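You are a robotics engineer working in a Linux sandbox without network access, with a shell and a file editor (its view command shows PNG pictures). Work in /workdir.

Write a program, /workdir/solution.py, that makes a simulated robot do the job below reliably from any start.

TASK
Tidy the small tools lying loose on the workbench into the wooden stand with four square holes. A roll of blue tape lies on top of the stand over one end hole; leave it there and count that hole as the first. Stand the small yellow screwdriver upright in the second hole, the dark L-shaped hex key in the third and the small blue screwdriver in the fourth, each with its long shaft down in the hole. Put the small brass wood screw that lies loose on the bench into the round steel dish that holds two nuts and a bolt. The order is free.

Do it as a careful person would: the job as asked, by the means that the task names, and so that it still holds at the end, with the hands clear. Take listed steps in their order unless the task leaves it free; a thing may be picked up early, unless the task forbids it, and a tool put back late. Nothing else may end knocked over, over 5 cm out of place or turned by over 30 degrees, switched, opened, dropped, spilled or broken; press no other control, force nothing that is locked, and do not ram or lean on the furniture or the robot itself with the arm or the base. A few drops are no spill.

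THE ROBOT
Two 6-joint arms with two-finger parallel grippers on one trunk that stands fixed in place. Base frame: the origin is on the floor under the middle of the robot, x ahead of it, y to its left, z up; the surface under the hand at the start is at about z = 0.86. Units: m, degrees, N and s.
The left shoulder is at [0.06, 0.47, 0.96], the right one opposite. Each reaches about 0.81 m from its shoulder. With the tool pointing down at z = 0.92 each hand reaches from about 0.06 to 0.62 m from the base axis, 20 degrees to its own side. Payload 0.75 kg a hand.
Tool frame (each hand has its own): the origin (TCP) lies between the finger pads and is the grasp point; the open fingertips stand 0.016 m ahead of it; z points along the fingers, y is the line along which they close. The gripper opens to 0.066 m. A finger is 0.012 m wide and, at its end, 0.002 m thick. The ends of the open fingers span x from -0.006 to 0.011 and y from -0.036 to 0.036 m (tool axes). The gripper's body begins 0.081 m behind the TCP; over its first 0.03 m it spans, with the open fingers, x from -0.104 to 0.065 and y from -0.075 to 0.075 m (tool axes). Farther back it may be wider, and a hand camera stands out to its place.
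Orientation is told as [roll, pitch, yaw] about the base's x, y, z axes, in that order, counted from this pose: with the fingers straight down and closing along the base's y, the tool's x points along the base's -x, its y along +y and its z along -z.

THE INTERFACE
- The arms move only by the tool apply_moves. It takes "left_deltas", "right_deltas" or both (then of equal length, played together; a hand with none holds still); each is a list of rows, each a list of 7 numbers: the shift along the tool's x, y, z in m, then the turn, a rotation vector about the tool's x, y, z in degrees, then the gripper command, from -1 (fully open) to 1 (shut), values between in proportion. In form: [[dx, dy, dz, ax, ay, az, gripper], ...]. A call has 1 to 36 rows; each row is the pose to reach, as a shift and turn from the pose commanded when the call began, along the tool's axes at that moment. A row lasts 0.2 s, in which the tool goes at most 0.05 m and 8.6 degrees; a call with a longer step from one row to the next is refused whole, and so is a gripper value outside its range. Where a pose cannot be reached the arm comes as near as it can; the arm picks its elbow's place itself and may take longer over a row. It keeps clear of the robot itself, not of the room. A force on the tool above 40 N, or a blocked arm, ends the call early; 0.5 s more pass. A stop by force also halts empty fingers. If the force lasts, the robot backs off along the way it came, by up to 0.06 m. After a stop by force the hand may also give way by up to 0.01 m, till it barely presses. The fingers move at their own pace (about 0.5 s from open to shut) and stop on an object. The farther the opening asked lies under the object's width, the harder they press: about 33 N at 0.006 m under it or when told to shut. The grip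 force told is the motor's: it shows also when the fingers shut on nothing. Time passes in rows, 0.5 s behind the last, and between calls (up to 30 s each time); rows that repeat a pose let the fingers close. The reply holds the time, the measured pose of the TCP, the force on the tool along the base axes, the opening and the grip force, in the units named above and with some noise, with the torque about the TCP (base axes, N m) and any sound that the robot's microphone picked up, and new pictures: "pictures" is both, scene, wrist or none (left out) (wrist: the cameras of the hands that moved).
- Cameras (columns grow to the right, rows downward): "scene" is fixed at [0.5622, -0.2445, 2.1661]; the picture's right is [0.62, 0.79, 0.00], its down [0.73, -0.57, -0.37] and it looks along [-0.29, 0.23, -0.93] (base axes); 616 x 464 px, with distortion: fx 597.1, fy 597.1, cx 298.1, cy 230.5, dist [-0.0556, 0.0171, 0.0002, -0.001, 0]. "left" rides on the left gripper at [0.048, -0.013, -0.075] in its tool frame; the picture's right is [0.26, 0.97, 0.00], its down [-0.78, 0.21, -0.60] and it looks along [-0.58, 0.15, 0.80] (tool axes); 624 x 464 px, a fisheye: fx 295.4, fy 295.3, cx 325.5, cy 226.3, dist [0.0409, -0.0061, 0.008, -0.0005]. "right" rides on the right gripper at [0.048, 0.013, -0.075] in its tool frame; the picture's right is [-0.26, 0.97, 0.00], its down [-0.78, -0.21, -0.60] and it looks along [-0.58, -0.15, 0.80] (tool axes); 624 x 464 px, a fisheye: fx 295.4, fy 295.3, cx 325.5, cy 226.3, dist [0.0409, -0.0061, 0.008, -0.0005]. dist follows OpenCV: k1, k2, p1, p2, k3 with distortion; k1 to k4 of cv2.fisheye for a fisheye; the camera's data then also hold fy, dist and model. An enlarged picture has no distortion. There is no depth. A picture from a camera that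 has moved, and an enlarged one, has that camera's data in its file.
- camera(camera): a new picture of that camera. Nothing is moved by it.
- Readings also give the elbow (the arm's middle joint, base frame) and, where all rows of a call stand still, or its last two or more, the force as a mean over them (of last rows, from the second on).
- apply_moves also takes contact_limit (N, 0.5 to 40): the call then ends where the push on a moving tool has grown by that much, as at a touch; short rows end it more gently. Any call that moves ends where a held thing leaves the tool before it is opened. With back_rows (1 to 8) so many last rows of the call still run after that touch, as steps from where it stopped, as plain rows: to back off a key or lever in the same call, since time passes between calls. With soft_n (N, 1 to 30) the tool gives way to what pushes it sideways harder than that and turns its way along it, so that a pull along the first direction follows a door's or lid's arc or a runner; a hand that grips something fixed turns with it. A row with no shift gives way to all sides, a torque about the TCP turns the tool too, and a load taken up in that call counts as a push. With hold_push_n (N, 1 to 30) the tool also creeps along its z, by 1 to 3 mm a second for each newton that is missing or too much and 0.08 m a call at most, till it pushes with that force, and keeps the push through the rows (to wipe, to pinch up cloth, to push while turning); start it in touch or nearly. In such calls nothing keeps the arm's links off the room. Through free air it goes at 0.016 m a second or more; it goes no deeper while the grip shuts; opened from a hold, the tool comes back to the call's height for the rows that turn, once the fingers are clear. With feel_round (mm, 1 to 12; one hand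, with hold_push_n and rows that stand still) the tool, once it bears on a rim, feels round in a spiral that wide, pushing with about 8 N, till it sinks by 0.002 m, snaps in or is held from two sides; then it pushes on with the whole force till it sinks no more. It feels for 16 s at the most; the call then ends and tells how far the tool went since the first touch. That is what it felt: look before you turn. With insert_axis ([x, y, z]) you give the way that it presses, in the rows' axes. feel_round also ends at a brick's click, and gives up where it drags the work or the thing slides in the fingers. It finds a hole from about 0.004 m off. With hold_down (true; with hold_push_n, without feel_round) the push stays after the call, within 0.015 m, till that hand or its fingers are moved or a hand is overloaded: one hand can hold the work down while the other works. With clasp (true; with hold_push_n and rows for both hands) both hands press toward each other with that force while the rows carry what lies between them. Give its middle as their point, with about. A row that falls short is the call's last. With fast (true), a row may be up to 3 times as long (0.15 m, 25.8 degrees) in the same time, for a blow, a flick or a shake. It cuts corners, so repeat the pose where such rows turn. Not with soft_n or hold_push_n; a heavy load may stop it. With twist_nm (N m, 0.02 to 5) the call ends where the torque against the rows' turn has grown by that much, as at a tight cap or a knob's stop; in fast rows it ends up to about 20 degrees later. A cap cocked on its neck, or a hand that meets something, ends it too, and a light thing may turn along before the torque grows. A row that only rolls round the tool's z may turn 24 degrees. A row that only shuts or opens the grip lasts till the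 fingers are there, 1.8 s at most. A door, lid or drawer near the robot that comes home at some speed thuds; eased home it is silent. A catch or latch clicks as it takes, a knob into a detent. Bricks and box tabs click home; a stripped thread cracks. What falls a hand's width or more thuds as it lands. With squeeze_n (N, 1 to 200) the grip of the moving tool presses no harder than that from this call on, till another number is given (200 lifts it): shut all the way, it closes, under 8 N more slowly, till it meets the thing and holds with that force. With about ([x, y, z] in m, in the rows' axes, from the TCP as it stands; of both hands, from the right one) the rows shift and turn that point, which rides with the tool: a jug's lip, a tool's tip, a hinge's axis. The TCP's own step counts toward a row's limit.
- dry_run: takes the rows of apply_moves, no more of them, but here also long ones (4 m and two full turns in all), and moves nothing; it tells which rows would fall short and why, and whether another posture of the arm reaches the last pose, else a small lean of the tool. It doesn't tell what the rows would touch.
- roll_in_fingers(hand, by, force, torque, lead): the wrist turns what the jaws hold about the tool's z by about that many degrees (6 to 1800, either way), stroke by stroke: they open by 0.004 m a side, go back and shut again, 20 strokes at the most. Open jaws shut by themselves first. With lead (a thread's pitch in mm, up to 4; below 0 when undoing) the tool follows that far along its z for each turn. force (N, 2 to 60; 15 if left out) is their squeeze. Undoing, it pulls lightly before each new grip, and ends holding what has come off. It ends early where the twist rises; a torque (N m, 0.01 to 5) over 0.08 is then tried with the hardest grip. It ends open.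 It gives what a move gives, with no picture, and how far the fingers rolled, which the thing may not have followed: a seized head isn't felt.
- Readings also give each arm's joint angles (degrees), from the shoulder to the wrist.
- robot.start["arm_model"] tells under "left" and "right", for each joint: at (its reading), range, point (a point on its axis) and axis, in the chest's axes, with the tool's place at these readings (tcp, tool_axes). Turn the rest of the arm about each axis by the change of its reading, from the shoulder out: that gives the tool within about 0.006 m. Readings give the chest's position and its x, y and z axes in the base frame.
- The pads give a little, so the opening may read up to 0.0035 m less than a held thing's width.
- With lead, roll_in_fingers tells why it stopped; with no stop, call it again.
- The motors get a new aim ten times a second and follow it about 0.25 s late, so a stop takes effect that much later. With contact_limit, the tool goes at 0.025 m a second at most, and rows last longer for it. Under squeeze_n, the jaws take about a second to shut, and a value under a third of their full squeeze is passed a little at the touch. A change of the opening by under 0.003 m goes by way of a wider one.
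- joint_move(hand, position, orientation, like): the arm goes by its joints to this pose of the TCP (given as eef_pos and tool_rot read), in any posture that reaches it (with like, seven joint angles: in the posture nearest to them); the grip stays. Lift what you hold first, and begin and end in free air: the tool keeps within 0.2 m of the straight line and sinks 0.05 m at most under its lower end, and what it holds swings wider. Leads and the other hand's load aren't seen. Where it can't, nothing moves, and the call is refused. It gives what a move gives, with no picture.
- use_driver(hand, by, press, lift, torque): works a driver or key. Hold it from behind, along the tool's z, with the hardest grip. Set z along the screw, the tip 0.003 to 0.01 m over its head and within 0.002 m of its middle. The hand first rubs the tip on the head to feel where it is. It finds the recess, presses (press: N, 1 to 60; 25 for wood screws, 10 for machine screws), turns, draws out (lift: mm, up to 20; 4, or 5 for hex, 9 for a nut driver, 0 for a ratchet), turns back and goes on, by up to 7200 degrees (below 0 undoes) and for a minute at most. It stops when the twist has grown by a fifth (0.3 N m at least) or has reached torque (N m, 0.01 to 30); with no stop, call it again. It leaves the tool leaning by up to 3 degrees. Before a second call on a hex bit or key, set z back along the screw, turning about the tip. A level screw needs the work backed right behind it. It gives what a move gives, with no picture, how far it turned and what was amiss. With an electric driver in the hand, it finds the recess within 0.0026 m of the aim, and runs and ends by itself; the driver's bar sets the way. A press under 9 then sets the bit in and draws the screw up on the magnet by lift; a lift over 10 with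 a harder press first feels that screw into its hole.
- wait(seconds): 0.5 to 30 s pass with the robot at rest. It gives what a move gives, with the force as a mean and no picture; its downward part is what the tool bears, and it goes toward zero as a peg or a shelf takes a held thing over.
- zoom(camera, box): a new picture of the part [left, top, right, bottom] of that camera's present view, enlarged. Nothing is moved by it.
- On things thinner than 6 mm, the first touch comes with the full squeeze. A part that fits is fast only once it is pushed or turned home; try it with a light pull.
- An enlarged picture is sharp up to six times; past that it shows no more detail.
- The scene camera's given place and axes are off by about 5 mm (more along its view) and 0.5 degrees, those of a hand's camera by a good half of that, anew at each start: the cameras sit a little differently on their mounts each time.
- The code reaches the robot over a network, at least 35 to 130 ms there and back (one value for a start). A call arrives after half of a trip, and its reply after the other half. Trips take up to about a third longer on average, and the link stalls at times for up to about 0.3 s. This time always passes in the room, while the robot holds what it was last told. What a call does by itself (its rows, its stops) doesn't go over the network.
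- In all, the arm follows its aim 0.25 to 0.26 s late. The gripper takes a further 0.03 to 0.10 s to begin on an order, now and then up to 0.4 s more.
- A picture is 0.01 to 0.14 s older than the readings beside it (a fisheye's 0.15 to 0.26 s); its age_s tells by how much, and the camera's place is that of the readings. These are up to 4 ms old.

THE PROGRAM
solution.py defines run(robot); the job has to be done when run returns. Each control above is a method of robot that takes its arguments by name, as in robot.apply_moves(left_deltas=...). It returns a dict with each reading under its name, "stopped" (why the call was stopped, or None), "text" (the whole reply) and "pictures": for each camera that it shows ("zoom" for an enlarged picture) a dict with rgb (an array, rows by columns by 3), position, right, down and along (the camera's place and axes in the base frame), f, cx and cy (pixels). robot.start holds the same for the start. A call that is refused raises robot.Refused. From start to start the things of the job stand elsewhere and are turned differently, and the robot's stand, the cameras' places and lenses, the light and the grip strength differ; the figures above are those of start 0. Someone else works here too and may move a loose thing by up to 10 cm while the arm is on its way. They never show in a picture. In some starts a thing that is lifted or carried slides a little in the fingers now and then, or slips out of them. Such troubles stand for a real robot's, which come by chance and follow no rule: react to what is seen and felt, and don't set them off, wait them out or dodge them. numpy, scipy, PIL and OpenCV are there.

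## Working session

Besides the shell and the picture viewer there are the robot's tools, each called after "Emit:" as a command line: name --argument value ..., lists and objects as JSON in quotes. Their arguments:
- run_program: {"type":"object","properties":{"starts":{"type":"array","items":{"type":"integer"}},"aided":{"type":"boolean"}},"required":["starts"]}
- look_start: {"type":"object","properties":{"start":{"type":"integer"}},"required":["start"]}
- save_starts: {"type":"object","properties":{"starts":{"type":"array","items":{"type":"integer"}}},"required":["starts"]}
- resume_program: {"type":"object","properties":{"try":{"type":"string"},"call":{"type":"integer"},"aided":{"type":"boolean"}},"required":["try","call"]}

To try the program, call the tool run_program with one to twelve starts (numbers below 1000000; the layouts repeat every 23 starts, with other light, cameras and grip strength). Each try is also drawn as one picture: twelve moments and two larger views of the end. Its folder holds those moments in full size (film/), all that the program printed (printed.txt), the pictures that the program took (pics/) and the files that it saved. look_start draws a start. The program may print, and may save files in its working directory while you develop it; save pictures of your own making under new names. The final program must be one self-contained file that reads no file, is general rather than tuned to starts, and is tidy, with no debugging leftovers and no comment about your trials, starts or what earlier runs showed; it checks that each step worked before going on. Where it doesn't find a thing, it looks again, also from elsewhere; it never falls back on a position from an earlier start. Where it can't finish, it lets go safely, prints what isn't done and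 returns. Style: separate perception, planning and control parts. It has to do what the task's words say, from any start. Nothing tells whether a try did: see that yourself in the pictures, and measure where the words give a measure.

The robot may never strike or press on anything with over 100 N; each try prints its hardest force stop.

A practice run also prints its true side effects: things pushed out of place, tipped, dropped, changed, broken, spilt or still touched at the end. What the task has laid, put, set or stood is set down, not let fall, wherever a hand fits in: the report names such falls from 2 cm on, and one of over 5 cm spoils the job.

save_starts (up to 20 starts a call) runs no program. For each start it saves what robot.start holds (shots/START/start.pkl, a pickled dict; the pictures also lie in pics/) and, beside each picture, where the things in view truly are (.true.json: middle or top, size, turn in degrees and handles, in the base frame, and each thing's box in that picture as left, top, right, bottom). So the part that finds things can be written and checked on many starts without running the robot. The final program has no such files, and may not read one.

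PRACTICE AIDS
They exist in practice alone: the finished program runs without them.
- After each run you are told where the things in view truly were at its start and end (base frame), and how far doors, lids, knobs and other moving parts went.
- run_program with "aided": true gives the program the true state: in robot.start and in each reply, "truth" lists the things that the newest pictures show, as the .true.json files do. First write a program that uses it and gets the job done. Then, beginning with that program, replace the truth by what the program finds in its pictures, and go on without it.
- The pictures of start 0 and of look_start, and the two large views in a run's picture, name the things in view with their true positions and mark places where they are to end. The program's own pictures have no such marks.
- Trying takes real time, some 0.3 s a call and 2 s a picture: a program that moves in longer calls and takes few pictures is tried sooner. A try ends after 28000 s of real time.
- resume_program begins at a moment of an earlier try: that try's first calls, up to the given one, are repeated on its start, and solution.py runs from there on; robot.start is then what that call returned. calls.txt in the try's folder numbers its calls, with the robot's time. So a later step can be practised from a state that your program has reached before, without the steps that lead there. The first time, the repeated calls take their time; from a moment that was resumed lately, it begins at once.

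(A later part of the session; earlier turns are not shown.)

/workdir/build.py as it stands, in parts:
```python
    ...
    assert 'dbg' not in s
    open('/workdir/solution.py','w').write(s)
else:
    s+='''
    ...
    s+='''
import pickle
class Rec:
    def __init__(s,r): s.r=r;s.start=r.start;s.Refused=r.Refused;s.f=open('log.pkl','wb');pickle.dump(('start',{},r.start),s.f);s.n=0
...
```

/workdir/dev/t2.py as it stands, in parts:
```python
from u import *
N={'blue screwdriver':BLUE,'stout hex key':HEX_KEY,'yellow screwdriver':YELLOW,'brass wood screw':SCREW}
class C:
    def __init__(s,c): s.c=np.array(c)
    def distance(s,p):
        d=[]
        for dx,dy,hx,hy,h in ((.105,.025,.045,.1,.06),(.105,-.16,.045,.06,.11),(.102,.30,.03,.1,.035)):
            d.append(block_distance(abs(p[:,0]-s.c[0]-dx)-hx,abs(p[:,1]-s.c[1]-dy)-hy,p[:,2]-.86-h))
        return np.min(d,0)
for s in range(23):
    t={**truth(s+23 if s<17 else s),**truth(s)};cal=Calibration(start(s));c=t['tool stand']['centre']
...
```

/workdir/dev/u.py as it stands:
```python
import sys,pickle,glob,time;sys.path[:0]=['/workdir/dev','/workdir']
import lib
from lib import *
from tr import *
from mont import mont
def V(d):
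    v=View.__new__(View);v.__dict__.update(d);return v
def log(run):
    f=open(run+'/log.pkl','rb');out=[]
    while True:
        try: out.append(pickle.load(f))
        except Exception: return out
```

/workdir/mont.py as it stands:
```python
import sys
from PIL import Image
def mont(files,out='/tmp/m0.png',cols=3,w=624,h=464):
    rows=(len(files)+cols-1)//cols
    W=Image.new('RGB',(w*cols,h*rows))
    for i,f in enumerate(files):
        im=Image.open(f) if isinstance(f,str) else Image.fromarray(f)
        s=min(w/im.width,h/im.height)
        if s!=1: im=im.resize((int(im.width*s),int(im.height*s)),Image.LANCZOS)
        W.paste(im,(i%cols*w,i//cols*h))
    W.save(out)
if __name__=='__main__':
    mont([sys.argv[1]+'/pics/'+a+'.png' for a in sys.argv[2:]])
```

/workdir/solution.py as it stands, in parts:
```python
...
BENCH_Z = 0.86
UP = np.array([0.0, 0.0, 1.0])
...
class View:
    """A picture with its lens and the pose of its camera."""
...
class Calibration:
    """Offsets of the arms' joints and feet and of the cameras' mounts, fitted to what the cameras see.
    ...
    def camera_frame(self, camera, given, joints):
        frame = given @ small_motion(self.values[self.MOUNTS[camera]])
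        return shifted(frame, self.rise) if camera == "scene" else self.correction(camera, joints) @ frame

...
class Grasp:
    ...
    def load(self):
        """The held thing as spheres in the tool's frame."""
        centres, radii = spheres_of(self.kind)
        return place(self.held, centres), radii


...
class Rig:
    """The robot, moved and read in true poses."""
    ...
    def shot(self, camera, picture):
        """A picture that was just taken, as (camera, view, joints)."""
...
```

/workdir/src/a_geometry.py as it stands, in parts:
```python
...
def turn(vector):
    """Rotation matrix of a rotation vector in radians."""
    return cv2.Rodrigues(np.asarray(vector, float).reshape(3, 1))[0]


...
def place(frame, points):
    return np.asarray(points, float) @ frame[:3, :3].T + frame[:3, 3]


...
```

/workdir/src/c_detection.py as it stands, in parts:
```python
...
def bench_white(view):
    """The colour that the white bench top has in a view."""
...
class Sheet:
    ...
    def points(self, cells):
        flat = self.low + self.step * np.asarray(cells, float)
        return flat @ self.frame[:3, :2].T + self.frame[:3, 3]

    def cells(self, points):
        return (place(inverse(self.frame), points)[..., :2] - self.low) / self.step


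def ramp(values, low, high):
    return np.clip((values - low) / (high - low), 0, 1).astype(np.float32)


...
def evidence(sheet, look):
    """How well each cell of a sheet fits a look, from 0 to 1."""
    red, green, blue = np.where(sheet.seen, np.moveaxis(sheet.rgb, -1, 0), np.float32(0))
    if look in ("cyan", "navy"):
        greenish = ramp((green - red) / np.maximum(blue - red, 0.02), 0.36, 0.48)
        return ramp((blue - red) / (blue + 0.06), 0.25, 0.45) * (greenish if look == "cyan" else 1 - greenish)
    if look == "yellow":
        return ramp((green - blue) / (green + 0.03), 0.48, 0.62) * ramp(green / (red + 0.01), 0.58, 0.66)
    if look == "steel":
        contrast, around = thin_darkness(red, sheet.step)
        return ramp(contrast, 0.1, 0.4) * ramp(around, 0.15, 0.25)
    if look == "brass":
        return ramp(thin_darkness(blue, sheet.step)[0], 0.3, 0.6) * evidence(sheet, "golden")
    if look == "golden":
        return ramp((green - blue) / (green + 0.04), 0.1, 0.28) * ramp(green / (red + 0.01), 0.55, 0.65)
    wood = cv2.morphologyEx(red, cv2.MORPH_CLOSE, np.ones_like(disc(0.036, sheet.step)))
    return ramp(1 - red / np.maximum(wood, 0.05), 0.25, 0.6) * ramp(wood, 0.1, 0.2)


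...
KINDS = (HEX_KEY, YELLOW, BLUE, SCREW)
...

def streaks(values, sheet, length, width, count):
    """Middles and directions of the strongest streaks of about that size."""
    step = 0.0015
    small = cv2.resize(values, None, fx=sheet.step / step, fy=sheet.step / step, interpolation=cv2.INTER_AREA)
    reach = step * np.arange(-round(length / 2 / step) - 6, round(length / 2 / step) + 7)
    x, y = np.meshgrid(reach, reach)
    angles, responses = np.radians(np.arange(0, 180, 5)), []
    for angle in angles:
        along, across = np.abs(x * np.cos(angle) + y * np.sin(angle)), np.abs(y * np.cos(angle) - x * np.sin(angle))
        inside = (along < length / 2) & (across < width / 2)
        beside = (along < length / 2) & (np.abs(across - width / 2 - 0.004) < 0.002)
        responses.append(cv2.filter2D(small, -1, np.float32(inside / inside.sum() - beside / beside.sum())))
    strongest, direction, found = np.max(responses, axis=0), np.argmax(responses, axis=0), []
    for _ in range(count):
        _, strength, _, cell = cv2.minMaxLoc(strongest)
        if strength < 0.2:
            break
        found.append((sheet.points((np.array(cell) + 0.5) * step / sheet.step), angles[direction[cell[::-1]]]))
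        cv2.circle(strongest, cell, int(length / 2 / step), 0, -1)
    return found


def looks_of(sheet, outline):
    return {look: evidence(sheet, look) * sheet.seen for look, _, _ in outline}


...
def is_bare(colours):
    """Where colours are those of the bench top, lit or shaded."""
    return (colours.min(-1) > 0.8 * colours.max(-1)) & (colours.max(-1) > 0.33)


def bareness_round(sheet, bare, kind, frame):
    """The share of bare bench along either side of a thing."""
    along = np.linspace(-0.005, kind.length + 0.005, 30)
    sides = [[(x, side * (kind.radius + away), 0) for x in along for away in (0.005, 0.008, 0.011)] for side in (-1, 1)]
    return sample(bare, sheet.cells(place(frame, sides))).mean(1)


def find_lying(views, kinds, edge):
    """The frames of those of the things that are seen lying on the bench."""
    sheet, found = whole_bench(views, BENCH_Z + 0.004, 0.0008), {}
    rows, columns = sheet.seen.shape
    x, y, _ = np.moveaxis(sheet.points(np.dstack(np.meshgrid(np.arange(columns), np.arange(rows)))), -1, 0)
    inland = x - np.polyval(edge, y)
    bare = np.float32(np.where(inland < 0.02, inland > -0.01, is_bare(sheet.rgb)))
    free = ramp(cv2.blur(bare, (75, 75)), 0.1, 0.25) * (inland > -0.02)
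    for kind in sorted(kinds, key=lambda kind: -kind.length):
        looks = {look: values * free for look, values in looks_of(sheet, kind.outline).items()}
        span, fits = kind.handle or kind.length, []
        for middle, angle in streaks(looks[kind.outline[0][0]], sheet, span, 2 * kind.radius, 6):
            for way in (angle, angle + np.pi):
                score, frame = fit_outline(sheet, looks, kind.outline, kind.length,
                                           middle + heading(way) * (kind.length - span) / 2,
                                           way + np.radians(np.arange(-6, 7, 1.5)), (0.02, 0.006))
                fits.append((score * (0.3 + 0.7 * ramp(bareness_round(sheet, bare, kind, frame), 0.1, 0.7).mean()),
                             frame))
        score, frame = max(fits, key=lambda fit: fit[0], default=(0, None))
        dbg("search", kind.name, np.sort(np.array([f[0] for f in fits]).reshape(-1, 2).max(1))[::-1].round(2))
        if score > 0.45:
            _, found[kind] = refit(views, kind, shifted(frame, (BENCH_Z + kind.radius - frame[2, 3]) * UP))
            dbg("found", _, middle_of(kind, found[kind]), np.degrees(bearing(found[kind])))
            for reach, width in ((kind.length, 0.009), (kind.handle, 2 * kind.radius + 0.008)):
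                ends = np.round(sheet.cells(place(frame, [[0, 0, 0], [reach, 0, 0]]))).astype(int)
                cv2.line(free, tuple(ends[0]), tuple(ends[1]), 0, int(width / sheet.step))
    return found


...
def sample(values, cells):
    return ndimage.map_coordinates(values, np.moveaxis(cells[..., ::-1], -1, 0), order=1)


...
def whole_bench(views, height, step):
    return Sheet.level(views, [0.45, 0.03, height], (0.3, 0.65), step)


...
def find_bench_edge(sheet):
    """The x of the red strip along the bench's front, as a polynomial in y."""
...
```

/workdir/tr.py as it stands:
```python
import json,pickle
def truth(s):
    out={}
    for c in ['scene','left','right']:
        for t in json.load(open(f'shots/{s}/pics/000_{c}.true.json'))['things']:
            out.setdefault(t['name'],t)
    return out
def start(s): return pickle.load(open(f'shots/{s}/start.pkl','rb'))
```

View /tmp/m0.png

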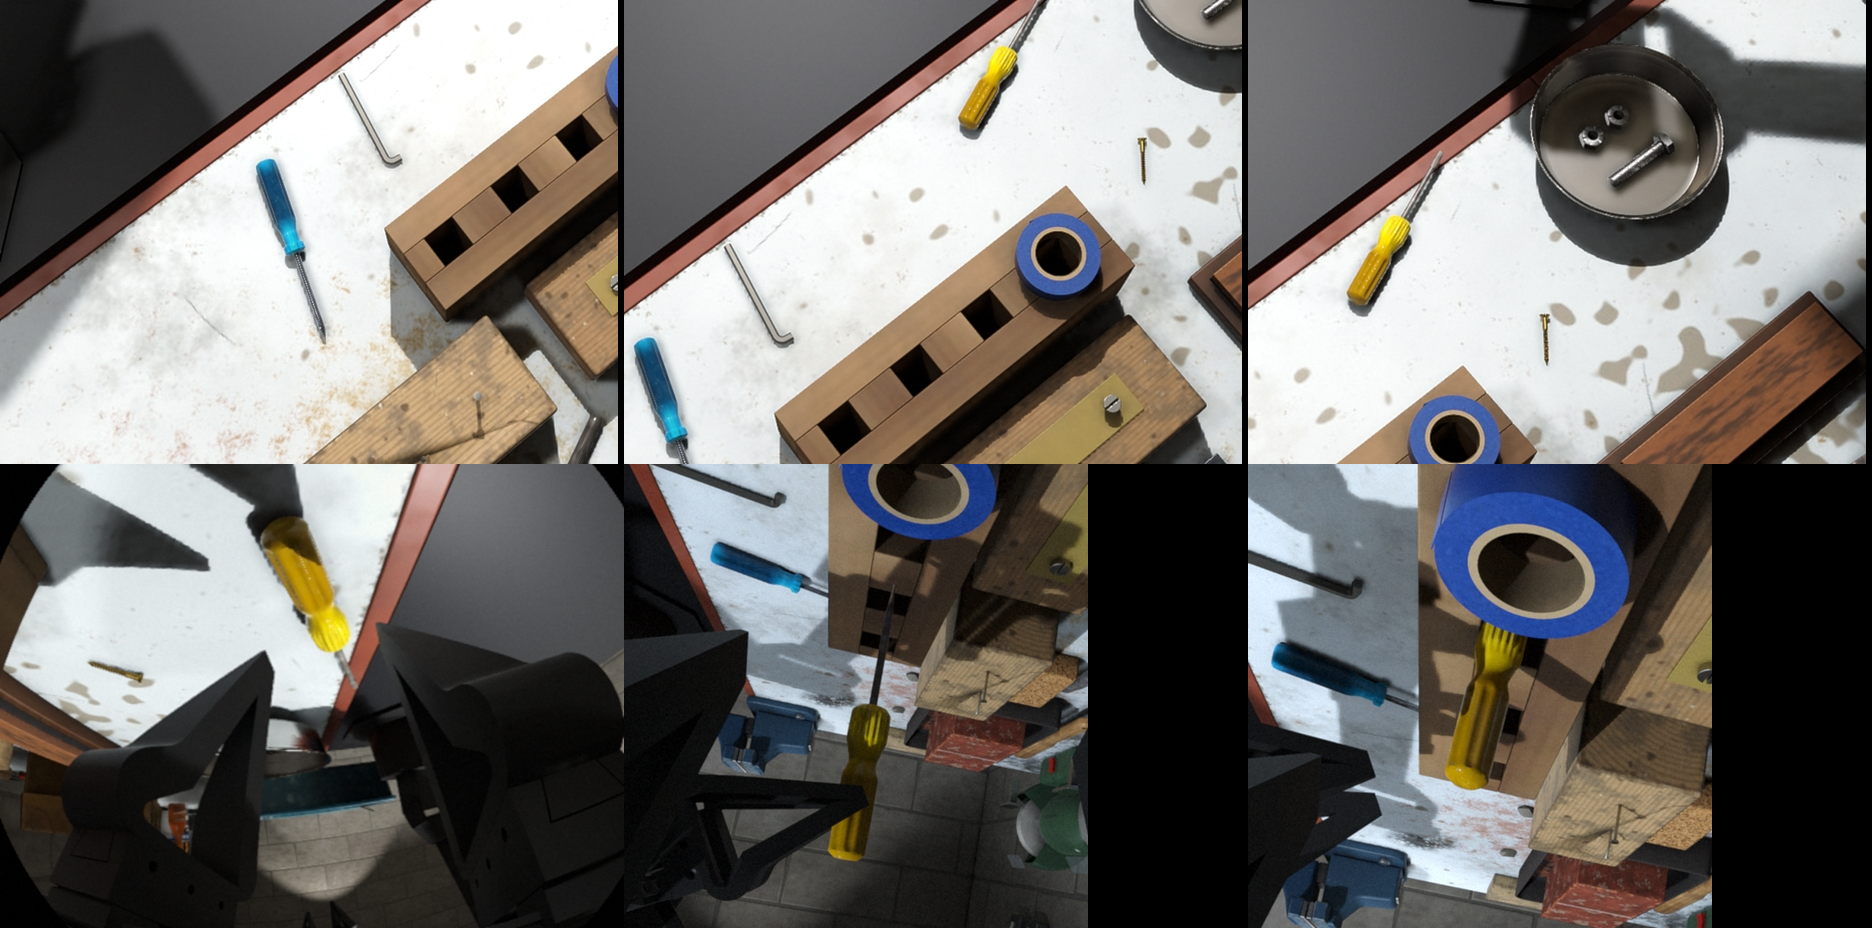

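```bash
cd /workdir && python - <<'E'
s=open('build.py').read()
a=s.index("    s+='''\nimport pickle");b=s.index("    open('/workdir/solution.py','w').write(s)\n",a)
s=s[:a]+"""    s+='''
import pickle,time as _t
def _slim(o): return {k:v for k,v in o.items() if k!='pictures'}
class Rec:
    def __init__(s,r): s.r=r;s.start=r.start;s.Refused=r.Refused;s.f=open('log.pkl','wb');pickle.dump(('start',{},r.start),s.f);s.n=0
    def __getattr__(s,name):
        def call(**k):
            s.n+=1
            try:o=getattr(s.r,name)(**k)
            except s.r.Refused as e:
                dbg('REFUSED',name,e);pickle.dump((name,k,str(e)),s.f);s.f.flush();raise
            pickle.dump((name,k,_slim(o)),s.f);s.f.flush()
            return o
        return call
_run=run
def run(robot):
    global dbg,print
    r=Rec(robot);f=open('dbg.txt','w');views=[];shot=Rig.shot;import builtins;P=builtins.print
    def dbg(*a): P('[%d]'%r.n,*[round(float(x),4) if isinstance(x,(float,np.floating)) else x for x in a],file=f,flush=True)
    def print(*a): dbg('PRINT',*a);P(*a)
    def keep(self,c,p):
        o=shot(self,c,p);views.append((r.n,*o));return o
    Rig.shot=keep
    try: _run(r)
    finally:
        dbg('cpu',_t.process_time())
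        pickle.dump([(n,c,{**v.__dict__,'rgb':cv2.imencode('.png',v.rgb)[1],'hidden':cv2.imencode('.png',v.hidden)[1]},j) for n,c,v,j in views],open('views.pkl','wb'))
'''
"""+s[b:]
open('build.py','w').write(s)
open('dev/u.py','a').write('''def views(run):
    return [(n,c,V({**d,'rgb':cv2.imdecode(d['rgb'],-1),'hidden':cv2.imdecode(d['hidden'],-1)}),j) for n,c,d,j in pickle.load(open(run+'/views.pkl','rb'))]
def show(S): return np.ascontiguousarray(np.clip(S.rgb*220,0,255).astype(np.uint8))
''')
open('dev/m.py','w').write('''from u import *
r=glob.glob('/workdir/runs/'+sys.argv[1])[0];vs=views(r);ims=[]
for n in map(int,sys.argv[2:]):
    for k,c,v,j in vs:
        if k==n:
            im=v.rgb.copy();cv2.drawContours(im,cv2.findContours(v.hidden,0,1)[0],-1,(255,0,255),1)
            if c!='scene': im=np.ascontiguousarray(im[::-1,::-1])
            cv2.putText(im,str(n),(5,25),0,.8,(0,255,0),2);ims.append(im)
mont(ims,cols=min(len(ims),3 if len(ims)<7 else 4),w=480 if len(ims)<7 else 400,h=360 if len(ims)<7 else 300)
''')
p='src/c_detection.py';s=open(p).read()
a=s.index('def streaks(');b=s.index('def looks_of')
s=s[:a]+'''def streaks(values, bare, sheet, length, width, count):
    """Middles and directions of the strongest streaks of about that size with bare bench beside them."""
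    step = 0.0015
    values, bare = [cv2.resize(each, None, fx=sheet.step / step, fy=sheet.step / step, interpolation=cv2.INTER_AREA)
                    for each in (values, bare)]
    reach = step * np.arange(-round(length / 2 / step) - 8, round(length / 2 / step) + 9)
    x, y = np.meshgrid(reach, reach)
    angles, responses = np.radians(np.arange(0, 180, 5)), []

    def mean_under(picture, mask):
        return cv2.filter2D(picture, -1, np.float32(mask / mask.sum()), borderType=cv2.BORDER_CONSTANT)

    for angle in angles:
        within = np.abs(x * np.cos(angle) + y * np.sin(angle)) < length / 2
        across = y * np.cos(angle) - x * np.sin(angle)
        contrast = (mean_under(values, within & (np.abs(across) < width / 2))
                    - mean_under(values, within & (np.abs(np.abs(across) - width / 2 - 0.004) < 0.002)))
        sides = [mean_under(bare, within & (np.abs(side * across - width / 2 - 0.008) < 0.003)) for side in (-1, 1)]
        responses.append(contrast * openness(sides))
    strongest, direction, found = np.max(responses, axis=0), np.argmax(responses, axis=0), []
    for _ in range(count):
        _, strength, _, cell = cv2.minMaxLoc(strongest)
        if strength < 0.15:
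            break
        found.append((sheet.points((np.array(cell) + 0.5) * step / sheet.step), angles[direction[cell[::-1]]]))
        cv2.circle(strongest, cell, int(length / 2 / step), 0, -1)
    return found


def openness(sides):
    """A weight for a thing from the shares of bare bench along its two sides."""
    return 0.3 + 0.7 * ramp(np.array(sides), 0.1, 0.7).mean(0)


'''+s[b:]
s=s.replace("streaks(looks[kind.outline[0][0]], sheet, span","streaks(looks[kind.outline[0][0]], bare, sheet, span")
s=s.replace('''                fits.append((score * (0.3 + 0.7 * ramp(bareness_round(sheet, bare, kind, frame), 0.1, 0.7).mean()),
                             frame))
''','''                fits.append((score * openness(bareness_round(sheet, bare, kind, frame)), frame))
''')
open(p,'w').write(s)
E
python build.py lib; cat > dev/t3.py <<'E'
from u import *
L=log('runs/006_start0');cal=Calibration(L[0][2])
cal.values[24:30]=[*np.radians([.6,.2,.1]),-.0077,-.0011,.0059];cal.rise=UP*.0026
vs=[View(L[i][2]['pictures']['zoom']) for i in range(32,42)]
for v in vs: v.frame=cal.camera_frame('scene',v.given,None)
S=whole_bench(vs,BENCH_Z,.001);edge=find_bench_edge(S);print(edge,[bench_white(v) for v in vs])
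t=time.time();find_lying(vs,KINDS,edge);print(time.time()-t)
g=lambda a:np.ascontiguousarray(np.dstack([np.uint8(a*255)]*3).transpose(1,0,2))
mont([show(S).transpose(1,0,2).copy(),g(is_bare(S.rgb)),g(evidence(S,'steel')),g(evidence(S,'brass'))],cols=2,w=900,h=416)
E
python dev/t3.py
```

```text
[0.002 0.19 ] [array([252.661, 255.   , 252.866], dtype=float32), array([251.918, 254.   , 251.892], dtype=float32), array([244.913, 248.   , 246.988], dtype=float32), array([241.917, 246.   , 246.   ], dtype=float32), array([235.033, 237.942, 239.   ], dtype=float32), array([234.025, 237.   , 235.961], dtype=float32), array([234.062, 237.   , 234.966], dtype=float32), array([219.018, 222.004, 221.928], dtype=float32), array([232.067, 236.   , 236.   ], dtype=float32), array([223.169, 226.982, 228.   ], dtype=float32)]
  . search blue screwdriver [0.86 0.62 0.57 0.12]
  . found 0.8885 [ 0.306 -0.227  0.869] -17.0
  . search yellow screwdriver [0.78 0.5  0.37]
  . found 0.7733 [0.225 0.177 0.87 ] 109.5
  . search hex key [0.81 0.72 0.64 0.58 0.47 0.45]
  . found 0.707 [ 0.257 -0.114  0.863] 170.5
  . search brass screw [0.64 0.42 0.41 0.41 0.39 0.31]
  . found 0.6407 [0.364 0.206 0.863] -39.5
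15.70864725112915
```

View /tmp/m0.png

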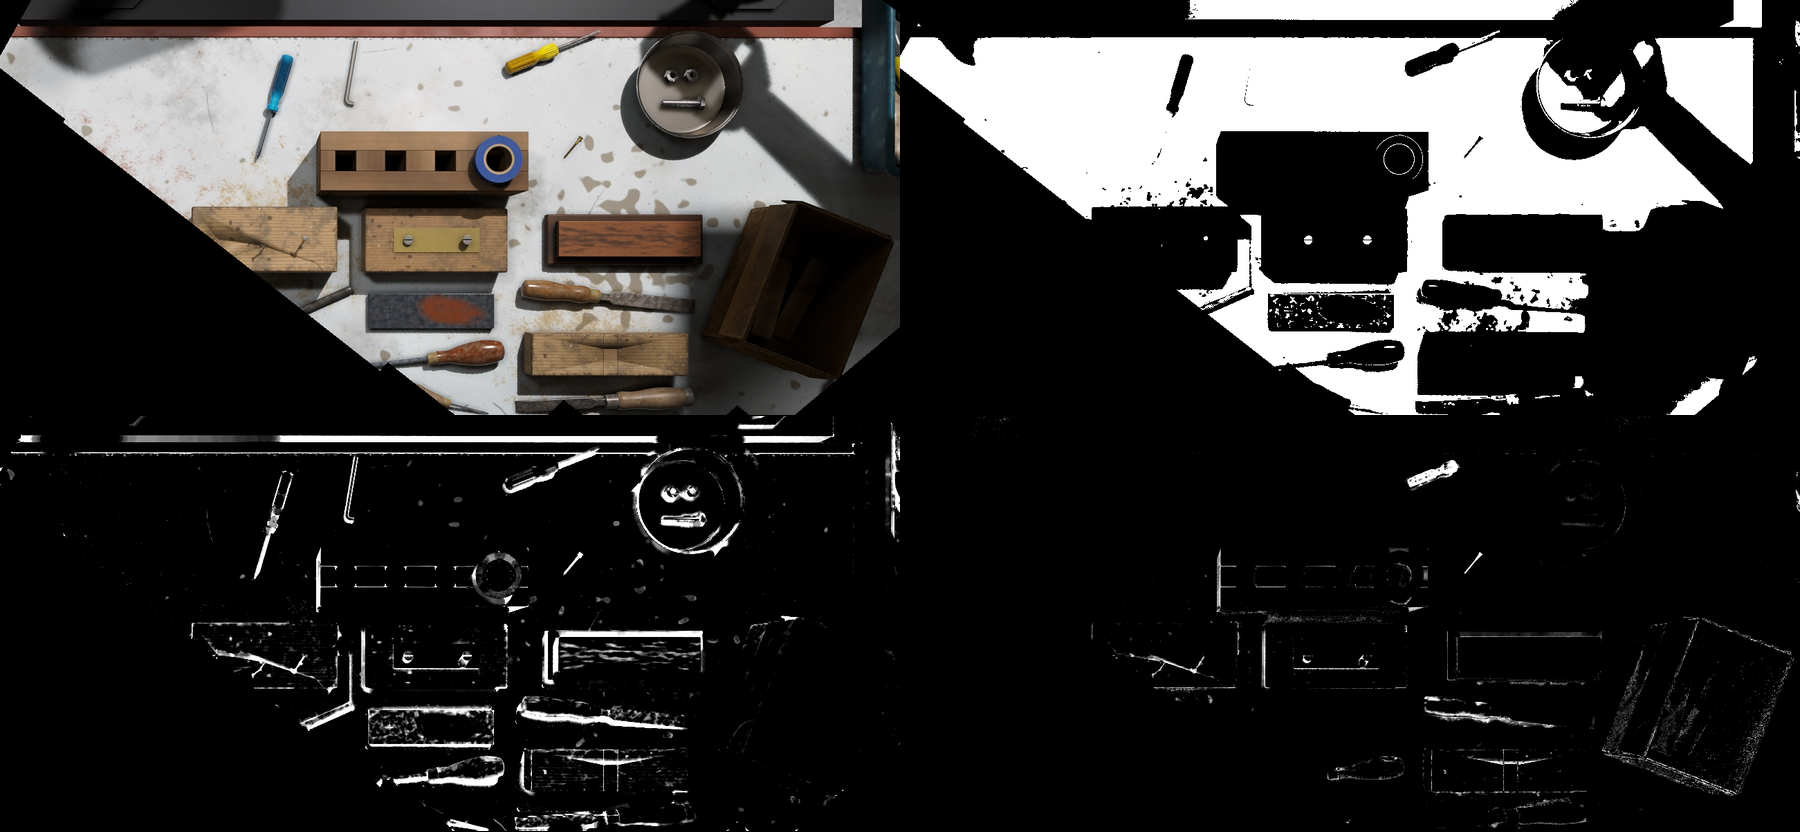

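```bash
cd /workdir && python - <<'E'
p='src/c_detection.py';s=open(p).read()
a=s.index('def streaks(');b=s.index('def looks_of')
s=s[:a]+'''def streaks(values, bare, sheet, length, width, count):
    """Middles and directions of the strongest streaks of about that size with bare bench beside them."""
    step = 0.0015
    small = cv2.resize(np.dstack([values, bare]), None, fx=sheet.step / step, fy=sheet.step / step,
                       interpolation=cv2.INTER_AREA)
    size, span = np.array(small.shape[1::-1]), int(np.hypot(*small.shape[:2]))
    long, wide = int(length / step) | 1, int(width / step) | 1
    angles, responses = np.radians(np.arange(0, 180, 4)), []

    def either_side(picture, away, axis):
        return [np.roll(picture, side * away, axis) for side in (-1, 1)]

    for angle in angles:
        spin = turn(angle * UP)[:2, :2]
        warp = np.column_stack([spin, size / 2 - spin @ [span / 2, span / 2]])
        values, bare = cv2.split(cv2.warpAffine(small, warp, (span, span), flags=cv2.INTER_LINEAR | cv2.WARP_INVERSE_MAP))
        beside = sum(either_side(cv2.blur(values, (long, 3)), wide // 2 + 3, 0)) / 2
        beyond = sum(either_side(cv2.blur(values, (9, wide)), long // 2 + 8, 1)) / 2
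        sides = either_side(cv2.blur(bare, (long, 5)), wide // 2 + 6, 0)
        response = (cv2.blur(values, (long, wide)) - beside - 0.6 * beyond) * openness(sides)
        responses.append(cv2.warpAffine(response, warp, tuple(size)))
    strongest, direction, found = np.max(responses, axis=0), np.argmax(responses, axis=0), []
    for _ in range(count):
        _, strength, _, cell = cv2.minMaxLoc(strongest)
        if strength < 0.15:
            break
        found.append((sheet.points((np.array(cell) + 0.5) * step / sheet.step), angles[direction[cell[::-1]]]))
        cv2.circle(strongest, cell, int(0.8 * long), 0, -1)
    return found


def openness(sides):
    """A weight for a thing from the shares of bare bench along its two sides."""
    return 0.3 + 0.35 * sum(ramp(share, 0.1, 0.7) for share in sides)


'''+s[b:]
s=s.replace('''        return ramp(contrast, 0.1, 0.4) * ramp(around, 0.15, 0.25)
''','''        return ramp(contrast, 0.1, 0.4) * ramp(around, 0.1, 0.18) * ramp((red - blue) / (red + 0.1), 0.3, 0.15)
''')
s=s.replace("(colours.min(-1) > 0.8 * colours.max(-1)) & (colours.max(-1) > 0.33)","(colours.min(-1) > 0.8 * colours.max(-1) - 0.01) & (colours.max(-1) > 0.18)")
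a=s.index('def bareness_round(');b=s.index('def find_lying')
s=s[:a]+'''def apartness(sheet, values, bare, kind, frame):
    """A weight for a match, which is less where it has no bare bench beside it or runs on beyond its ends."""
    along = np.linspace(-0.005, kind.length + 0.005, 30)
    sides = [[(x, side * (kind.radius + away), 0) for x in along for away in (0.005, 0.008, 0.011)] for side in (-1, 1)]
    ends = [(x, 0, 0) for away in np.linspace(0.005, 0.018, 8) for x in (-away, kind.length + away)]
    return (openness(sample(bare, sheet.cells(place(frame, sides))).mean(1))
            * (1 - 0.6 * sample(values, sheet.cells(place(frame, ends))).mean()))


'''+s[b:]
s=s.replace("span, fits = kind.handle or kind.length, []\n        for middle, angle in streaks(looks[kind.outline[0][0]], bare,","main, span, fits = looks[kind.outline[0][0]], kind.handle or kind.length, []\n        for middle, angle in streaks(main, bare,")
s=s.replace("score * openness(bareness_round(sheet, bare, kind, frame))","score * apartness(sheet, main, bare, kind, frame)")
s=s.replace("if score > 0.45:\n            _, found","if score > 0.4:\n            _, found")
open(p,'w').write(s)
E
python build.py; python -m cProfile -s tottime dev/t3.py | head -28 | cut -c1-150
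cat > dev/t1.py <<'E'
from u import *
for s in (1,19):
    run=f'runs/005_start{s}';shots=[(c,V(d),j) for c,d,j in pickle.load(open(run+'/data.pkl','rb'))[0]]
    vs=[v for c,v,j in shots if c=='scene']
    for v in vs: v.hidden=np.zeros(v.rgb.shape[:2],np.uint8)
    find_lying(vs,KINDS,find_bench_edge(whole_bench(vs,BENCH_Z,.001)))
E
python dev/t1.py
```

```text
[0.002 0.19 ] [array([252.661, 255.   , 252.866], dtype=float32), array([251.918, 254.   , 251.892], dtype=float32), array([244.913, 248.   , 246.988]
  . search blue screwdriver [0.87 0.13]
  . found 0.8895 [ 0.306 -0.227  0.869] -17.0
  . search yellow screwdriver [0.77]
  . found 0.7624 [0.225 0.177 0.87 ] 110.5
  . search hex key [0.8  0.68 0.45 0.45 0.41 0.4 ]
  . found 0.7096 [ 0.257 -0.114  0.863] 170.5
  . search brass screw [0.65 0.34 0.34 0.33 0.28 0.22]
  . found 0.6465 [0.364 0.206 0.863] -39.5
9.137327432632446
         649775 function calls (632650 primitive calls) in 10.874 seconds

   Ordered by: internal time

   ncalls  tottime  percall  cumtime  percall filename:lineno(function)
     3552    3.045    0.001    3.045    0.001 {matchTemplate}
     3526    1.437    0.000    1.437    0.000 {method 'reduce' of 'numpy.ufunc' objects}
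     1154    1.310    0.001    1.310    0.001 {warpAffine}
      721    0.948    0.001    0.948    0.001 {blur}
       60    0.711    0.012    0.733    0.012 lib.py:111(pixels)
        6    0.421    0.070    2.813    0.469 lib.py:458(__init__)
        5    0.264    0.053    0.264    0.053 {method 'argmax' of 'numpy.ndarray' objects}
      807    0.224    0.000    0.226    0.000 lib.py:62(place)
      180    0.188    0.001    0.188    0.001 {split}
     1080    0.181    0.000    0.195    0.000 numeric.py:1219(roll)
       11    0.160    0.015    0.160    0.015 {method 'encode' of 'ImagingEncoder' objects}
        4    0.154    0.038    3.495    0.874 lib.py:606(streaks)
       20    0.146    0.007    0.146    0.007 {morphologyEx}
  . search blue screwdriver [0.8]
  . found 0.8031 [ 0.31  -0.346  0.869] 86.5
  . search yellow screwdriver [0.87]
  . found 0.8719 [0.359 0.208 0.87 ] -49.0
  . search hex key [0.78 0.51 0.47 0.44 0.44 0.37]
  . found 0.713 [0.402 0.095 0.863] -162.5
  . search brass screw [0.65 0.42 0.31 0.31 0.27 0.26]
  . found 0.6537 [0.508 0.273 0.863] 144.0
  . search blue screwdriver [0.81]
  . found 0.8076 [ 0.337 -0.148  0.869] 31.0
  . search yellow screwdriver [0.67]
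  . found 0.6562 [0.28  0.348 0.87 ] -4.0
  . search hex key [0.9  0.49 0.46 0.44 0.4  0.38]
  . found 0.9094 [0.326 0.184 0.863] -79.5
  . search brass screw [0.73 0.38 0.32 0.28 0.25 0.22]
  . found 0.7481 [0.397 0.268 0.863] 67.5
```

Emit:
run_program --starts '[0,1,2,3]' --aided true

```text
start 0: the program ran to its end; ended at 469 s after 277 calls; force stops 1, the hardest at 40 N; side effects: none; picture: runs/007_start0/film.png
truly, at the start (base frame, m): blue screwdriver middle [0.313, -0.223, 0.868], turned -17.0 degrees; fourth hole of the tool stand top [0.4, -0.126, 0.872], turned -90.0 degrees; stout hex key middle [0.263, -0.106, 0.863], turned -9.0 degrees; third hole of the tool stand top [0.4, -0.059, 0.872], turned -90.0 degrees; yellow screwdriver middle [0.23, 0.179, 0.87], turned 112.0 degrees; brass wood screw middle [0.37, 0.209, 0.863], turned -39.0 degrees; steel parts dish middle [0.286, 0.36, 0.881], turned -93.0 degrees; insulating tape middle [0.4, 0.075, 0.959], turned -90.0 degrees; tool stand middle [0.4, -0.02, 0.905], turned -90.0 degrees; nail middle [0.505, -0.18, 0.946], slid to 0.0 (shut 0.0, open 0.029); right screw middle [0.505, -0.035, 0.909], turned to 0.0 degrees (shut -1080.0, open 0.0); left screw middle [0.505, 0.045, 0.917], turned to -1080.0 degrees (shut -1080.0, open 0.0); nut middle [0.269, 0.345, 0.878], turned -83.0 degrees; beech block with a brass plate middle [0.505, 0.005, 0.883], turned -90.0 degrees; bolt middle [0.308, 0.359, 0.883], turned -93.0 degrees; nut middle [0.269, 0.373, 0.878], turned -88.0 degrees
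truly, at the end (base frame, m): blue screwdriver middle [0.405, -0.128, 0.949], turned 166.0 degrees; stout hex key middle [0.405, -0.057, 0.918], turned -48.0 degrees; yellow screwdriver middle [0.396, 0.007, 0.944], turned -1.0 degrees; brass wood screw middle [0.284, 0.39, 0.877], turned -80.0 degrees; steel parts dish middle [0.286, 0.36, 0.881], turned -93.0 degrees; vice jaw middle [0.203, -0.78, 0.93], slid to 0.0 (shut 0.0, open 0.08); big screwdriver middle [0.205, 0.642, 0.896], turned -172.0 degrees; oak chisel middle [0.238, 0.716, 0.901], turned 21.0 degrees; orange pliers middle [0.261, 0.744, 0.899], turned -155.0 degrees; orange pliers handle middle [0.244, 0.744, 0.898], turned to 0.0 degrees (shut 0.0, open 28.0); rusty bolster middle [0.262, 0.776, 0.906], turned 179.0 degrees; tool tub middle [0.234, 0.75, 0.902], turned -90.0 degrees; long chisel middle [0.248, 0.642, 0.887], turned 180.0 degrees; wide chisel middle [0.235, 0.696, 0.882], turned 178.0 degrees; vice screw bar middle [0.128, -0.78, 0.906], turned to 0.0 degrees (shut 0.0, open 200.0); split chisel handle middle [0.165, 0.671, 0.884], turned 6.0 degrees
truly, parts that move: nail slides from 0 (shut) to 29 (open) mm: 0 at the start, 0 to 0 on the way, 0 at the end; right screw turns from -1080 (shut) to 0 (open) degrees: 0 at the start, 0 to 0 on the way, 0 at the end; left screw turns from -1080 (shut) to 0 (open) degrees: -1080 at the start, -1080 to -1080 on the way, -1080 at the end; vice jaw slides from 0 (shut) to 80 (open) mm: 0 at the start, 0 to 0 on the way, 0 at the end; orange pliers handle turns from 0 (shut) to 28 (open) degrees: 0 at the start, 0 to 0 on the way, 0 at the end; vice screw bar turns from 0 (shut) to 200 (open) degrees: 0 at the start, 0 to 0 on the way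, 0 at the end

start 1: the program ran to its end; ended at 512 s after 293 calls; force stops 0; side effects: none; picture: runs/007_start1/film.png
truly, at the start (base frame, m): blue screwdriver middle [0.309, -0.34, 0.868], turned 88.0 degrees; fourth hole of the tool stand top [0.5, -0.076, 0.872], turned -90.0 degrees; stout hex key middle [0.395, 0.104, 0.863], turned 16.0 degrees; third hole of the tool stand top [0.5, -0.009, 0.872], turned -90.0 degrees; yellow screwdriver middle [0.354, 0.209, 0.87], turned -50.0 degrees; second hole of the tool stand top [0.5, 0.058, 0.872], turned -90.0 degrees; brass wood screw middle [0.501, 0.276, 0.863], turned 144.0 degrees; steel parts dish middle [0.396, 0.443, 0.881], turned 9.0 degrees; insulating tape middle [0.5, 0.125, 0.959], turned -90.0 degrees; nut middle [0.387, 0.423, 0.878], turned 14.0 degrees; nut middle [0.414, 0.43, 0.878], turned 19.0 degrees; bolt middle [0.393, 0.465, 0.883], turned 9.0 degrees; tool stand middle [0.5, 0.03, 0.905], turned -90.0 degrees; left screw middle [0.605, 0.095, 0.917], turned to -1080.0 degrees (shut -1080.0, open 0.0); oilstone middle [0.602, 0.33, 0.876], turned -90.0 degrees; beech block with a brass plate middle [0.605, 0.055, 0.883], turned -90.0 degrees
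truly, at the end (base frame, m): blue screwdriver middle [0.494, -0.081, 0.949], turned 43.0 degrees; fourth hole of the tool stand top [0.5, -0.076, 0.872], turned -90.0 degrees; stout hex key middle [0.506, -0.007, 0.918], turned -53.0 degrees; yellow screwdriver middle [0.496, 0.058, 0.944], turned -1.0 degrees; second hole of the tool stand top [0.5, 0.058, 0.872], turned -90.0 degrees; brass wood screw middle [0.374, 0.435, 0.877], turned 20.0 degrees; steel parts dish middle [0.396, 0.443, 0.881], turned 9.0 degrees; vice jaw middle [0.303, -0.73, 0.93], slid to 0.0 (shut 0.0, open 0.08); vice screw bar middle [0.228, -0.73, 0.906], turned to 0.0 degrees (shut 0.0, open 200.0); big screwdriver middle [0.305, 0.692, 0.896], turned -172.0 degrees; ash tool handle middle [0.213, 0.782, 0.896], turned -78.0 degrees; split chisel handle middle [0.265, 0.721, 0.884], turned 6.0 degrees; oak chisel middle [0.338, 0.766, 0.901], turned 21.0 degrees; stubby screwdriver middle [0.241, 0.818, 0.886], turned 97.0 degrees; maroon screwdriver middle [0.326, 0.712, 0.889], turned -172.0 degrees; long chisel middle [0.348, 0.692, 0.887], turned 180.0 degrees
truly, parts that move: left screw turns from -1080 (shut) to 0 (open) degrees: -1080 at the start, -1080 to -1080 on the way, -1080 at the end; right screw turns from -1080 (shut) to 0 (open) degrees: 0 at the start, 0 to 0 on the way, 0 at the end; nail slides from 0 (shut) to 29 (open) mm: 0 at the start, 0 to 0 on the way, 0 at the end; left screw thread slides from -8 (shut) to 0 (open) mm: -7.5 at the start, -7.5 to -7.5 on the way, -7.5 at the end; vice jaw slides from 0 (shut) to 80 (open) mm: 0 at the start, 0 to 0 on the way, 0 at the end; vice screw bar turns from 0 (shut) to 200 (open) degrees: 0 at the start, 0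 to 0 on the way, 0 at the end
Trying again: the hex key is not where it was seen.

start 2: the program ran to its end; ended at 464 s after 266 calls; force stops 0; side effects: none; picture: runs/007_start2/film.png
truly, at the start (base frame, m): blue screwdriver middle [0.349, -0.313, 0.868], turned -126.0 degrees; fourth hole of the tool stand top [0.4, -0.126, 0.872], turned -90.0 degrees; stout hex key middle [0.259, -0.056, 0.863], turned -46.0 degrees; third hole of the tool stand top [0.4, -0.059, 0.872], turned -90.0 degrees; yellow screwdriver middle [0.246, 0.069, 0.87], turned 49.0 degrees; second hole of the tool stand top [0.4, 0.008, 0.872], turned -90.0 degrees; brass wood screw middle [0.319, 0.163, 0.863], turned -4.0 degrees; steel parts dish middle [0.314, 0.388, 0.881], turned 121.0 degrees; insulating tape middle [0.4, 0.075, 0.959], turned -90.0 degrees; tool stand middle [0.4, -0.02, 0.905], turned -90.0 degrees; left screw middle [0.505, 0.045, 0.917], turned to -1080.0 degrees (shut -1080.0, open 0.0); nail middle [0.505, -0.18, 0.946], slid to 0.0 (shut 0.0, open 0.029); right screw middle [0.505, -0.035, 0.909], turned to 0.0 degrees (shut -1080.0, open 0.0); bolt middle [0.295, 0.377, 0.883], turned 121.0 degrees; nut middle [0.336, 0.387, 0.878], turned 126.0 degrees; oilstone middle [0.502, 0.28, 0.876], turned -90.0 degrees
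truly, at the end (base frame, m): blue screwdriver middle [0.394, -0.12, 0.949], turned -65.0 degrees; fourth hole of the tool stand top [0.4, -0.126, 0.872], turned -90.0 degrees; stout hex key middle [0.398, -0.059, 0.919], turned -64.0 degrees; third hole of the tool stand top [0.4, -0.059, 0.872], turned -90.0 degrees; yellow screwdriver middle [0.404, 0.007, 0.944], turned 178.0 degrees; brass wood screw middle [0.296, 0.413, 0.877], turned -59.0 degrees; steel parts dish middle [0.314, 0.388, 0.881], turned 121.0 degrees; vice jaw middle [0.202, -0.78, 0.93], slid to 0.0 (shut 0.0, open 0.08); big screwdriver middle [0.205, 0.642, 0.896], turned -172.0 degrees; oak chisel middle [0.238, 0.716, 0.901], turned 21.0 degrees; orange pliers middle [0.262, 0.744, 0.899], turned -155.0 degrees; orange pliers handle middle [0.244, 0.744, 0.898], turned to 0.0 degrees (shut 0.0, open 28.0); maroon screwdriver middle [0.226, 0.662, 0.889], turned -172.0 degrees; rusty bolster middle [0.262, 0.776, 0.906], turned 179.0 degrees; long chisel middle [0.248, 0.642, 0.887], turned 180.0 degrees; tool tub middle [0.234, 0.75, 0.902], turned -90.0 degrees
truly, parts that move: left screw turns from -1080 (shut) to 0 (open) degrees: -1080 at the start, -1080 to -1080 on the way, -1080 at the end; nail slides from 0 (shut) to 29 (open) mm: 0 at the start, 0 to 0 on the way, 0 at the end; right screw turns from -1080 (shut) to 0 (open) degrees: 0 at the start, 0 to 0 on the way, 0 at the end; vice jaw slides from 0 (shut) to 80 (open) mm: 0 at the start, 0 to 0 on the way, 0 at the end; orange pliers handle turns from 0 (shut) to 28 (open) degrees: 0 at the start, 0 to 0 on the way, 0 at the end; left screw thread slides from -8 (shut) to 0 (open) mm: -7.5 at the start, -7.5 to -7.5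 on the way, -7.5 at the end

start 3: the program ran to its end; ended at 401 s after 238 calls; force stops 0; side effects: none; picture: runs/007_start3/film.png
truly, at the start (base frame, m): blue screwdriver middle [0.369, -0.352, 0.868], turned -110.0 degrees; stout hex key middle [0.336, -0.163, 0.863], turned -88.0 degrees; yellow screwdriver middle [0.263, 0.331, 0.87], turned 89.0 degrees; brass wood screw middle [0.364, 0.134, 0.863], turned 24.0 degrees; steel parts dish middle [0.395, 0.404, 0.881], turned -79.0 degrees; insulating tape middle [0.45, 0.125, 0.959], turned -90.0 degrees; tool stand middle [0.45, 0.03, 0.905], turned -90.0 degrees; nail middle [0.555, -0.13, 0.946], slid to 0.0 (shut 0.0, open 0.029); right screw middle [0.555, 0.015, 0.909], turned to 0.0 degrees (shut -1080.0, open 0.0); nut middle [0.382, 0.385, 0.878], turned -69.0 degrees; left screw middle [0.555, 0.095, 0.917], turned to -1080.0 degrees (shut -1080.0, open 0.0); nut middle [0.375, 0.412, 0.878], turned -74.0 degrees; pine block middle [0.555, -0.185, 0.895], turned -90.0 degrees; beech block with a brass plate middle [0.555, 0.055, 0.883], turned -90.0 degrees; bolt middle [0.417, 0.408, 0.883], turned -79.0 degrees; oilstone middle [0.552, 0.33, 0.876], turned -90.0 degrees
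truly, at the end (base frame, m): blue screwdriver middle [0.44, -0.079, 0.948], turned 10.0 degrees; stout hex key middle [0.453, -0.008, 0.918], turned -58.0 degrees; third hole of the tool stand top [0.446, -0.01, 0.872], turned -91.0 degrees; yellow screwdriver middle [0.452, 0.057, 0.944], turned -179.0 degrees; second hole of the tool stand top [0.447, 0.057, 0.872], turned -91.0 degrees; brass wood screw middle [0.386, 0.441, 0.877], turned 120.0 degrees; steel parts dish middle [0.395, 0.404, 0.881], turned -79.0 degrees; vice jaw middle [0.253, -0.73, 0.93], slid to 0.0 (shut 0.0, open 0.08); vice screw bar middle [0.178, -0.73, 0.906], turned to 0.0 degrees (shut 0.0, open 200.0); big screwdriver middle [0.255, 0.692, 0.896], turned -172.0 degrees; split chisel handle middle [0.215, 0.721, 0.884], turned 6.0 degrees; oak chisel middle [0.288, 0.766, 0.901], turned 21.0 degrees; maroon screwdriver middle [0.276, 0.712, 0.889], turned -172.0 degrees; long chisel middle [0.298, 0.692, 0.887], turned 180.0 degrees; ash tool handle middle [0.163, 0.782, 0.896], turned -78.0 degrees; wide chisel middle [0.285, 0.746, 0.882], turned 178.0 degrees
truly, parts that move: nail slides from 0 (shut) to 29 (open) mm: 0 at the start, 0 to 0 on the way, 0 at the end; right screw turns from -1080 (shut) to 0 (open) degrees: 0 at the start, 0 to 0 on the way, 0 at the end; left screw turns from -1080 (shut) to 0 (open) degrees: -1080 at the start, -1080 to -1080 on the way, -1080 at the end; vice jaw slides from 0 (shut) to 80 (open) mm: 0 at the start, 0 to 0 on the way, 0 at the end; vice screw bar turns from 0 (shut) to 200 (open) degrees: 0 at the start, 0 to 0 on the way, 0 at the end; left screw thread slides from -8 (shut) to 0 (open) mm: -7.5 at the start, -7.5 to -7.5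 on the way, -7.5 at the end
Trying again: the hex key is not where it was seen.
```

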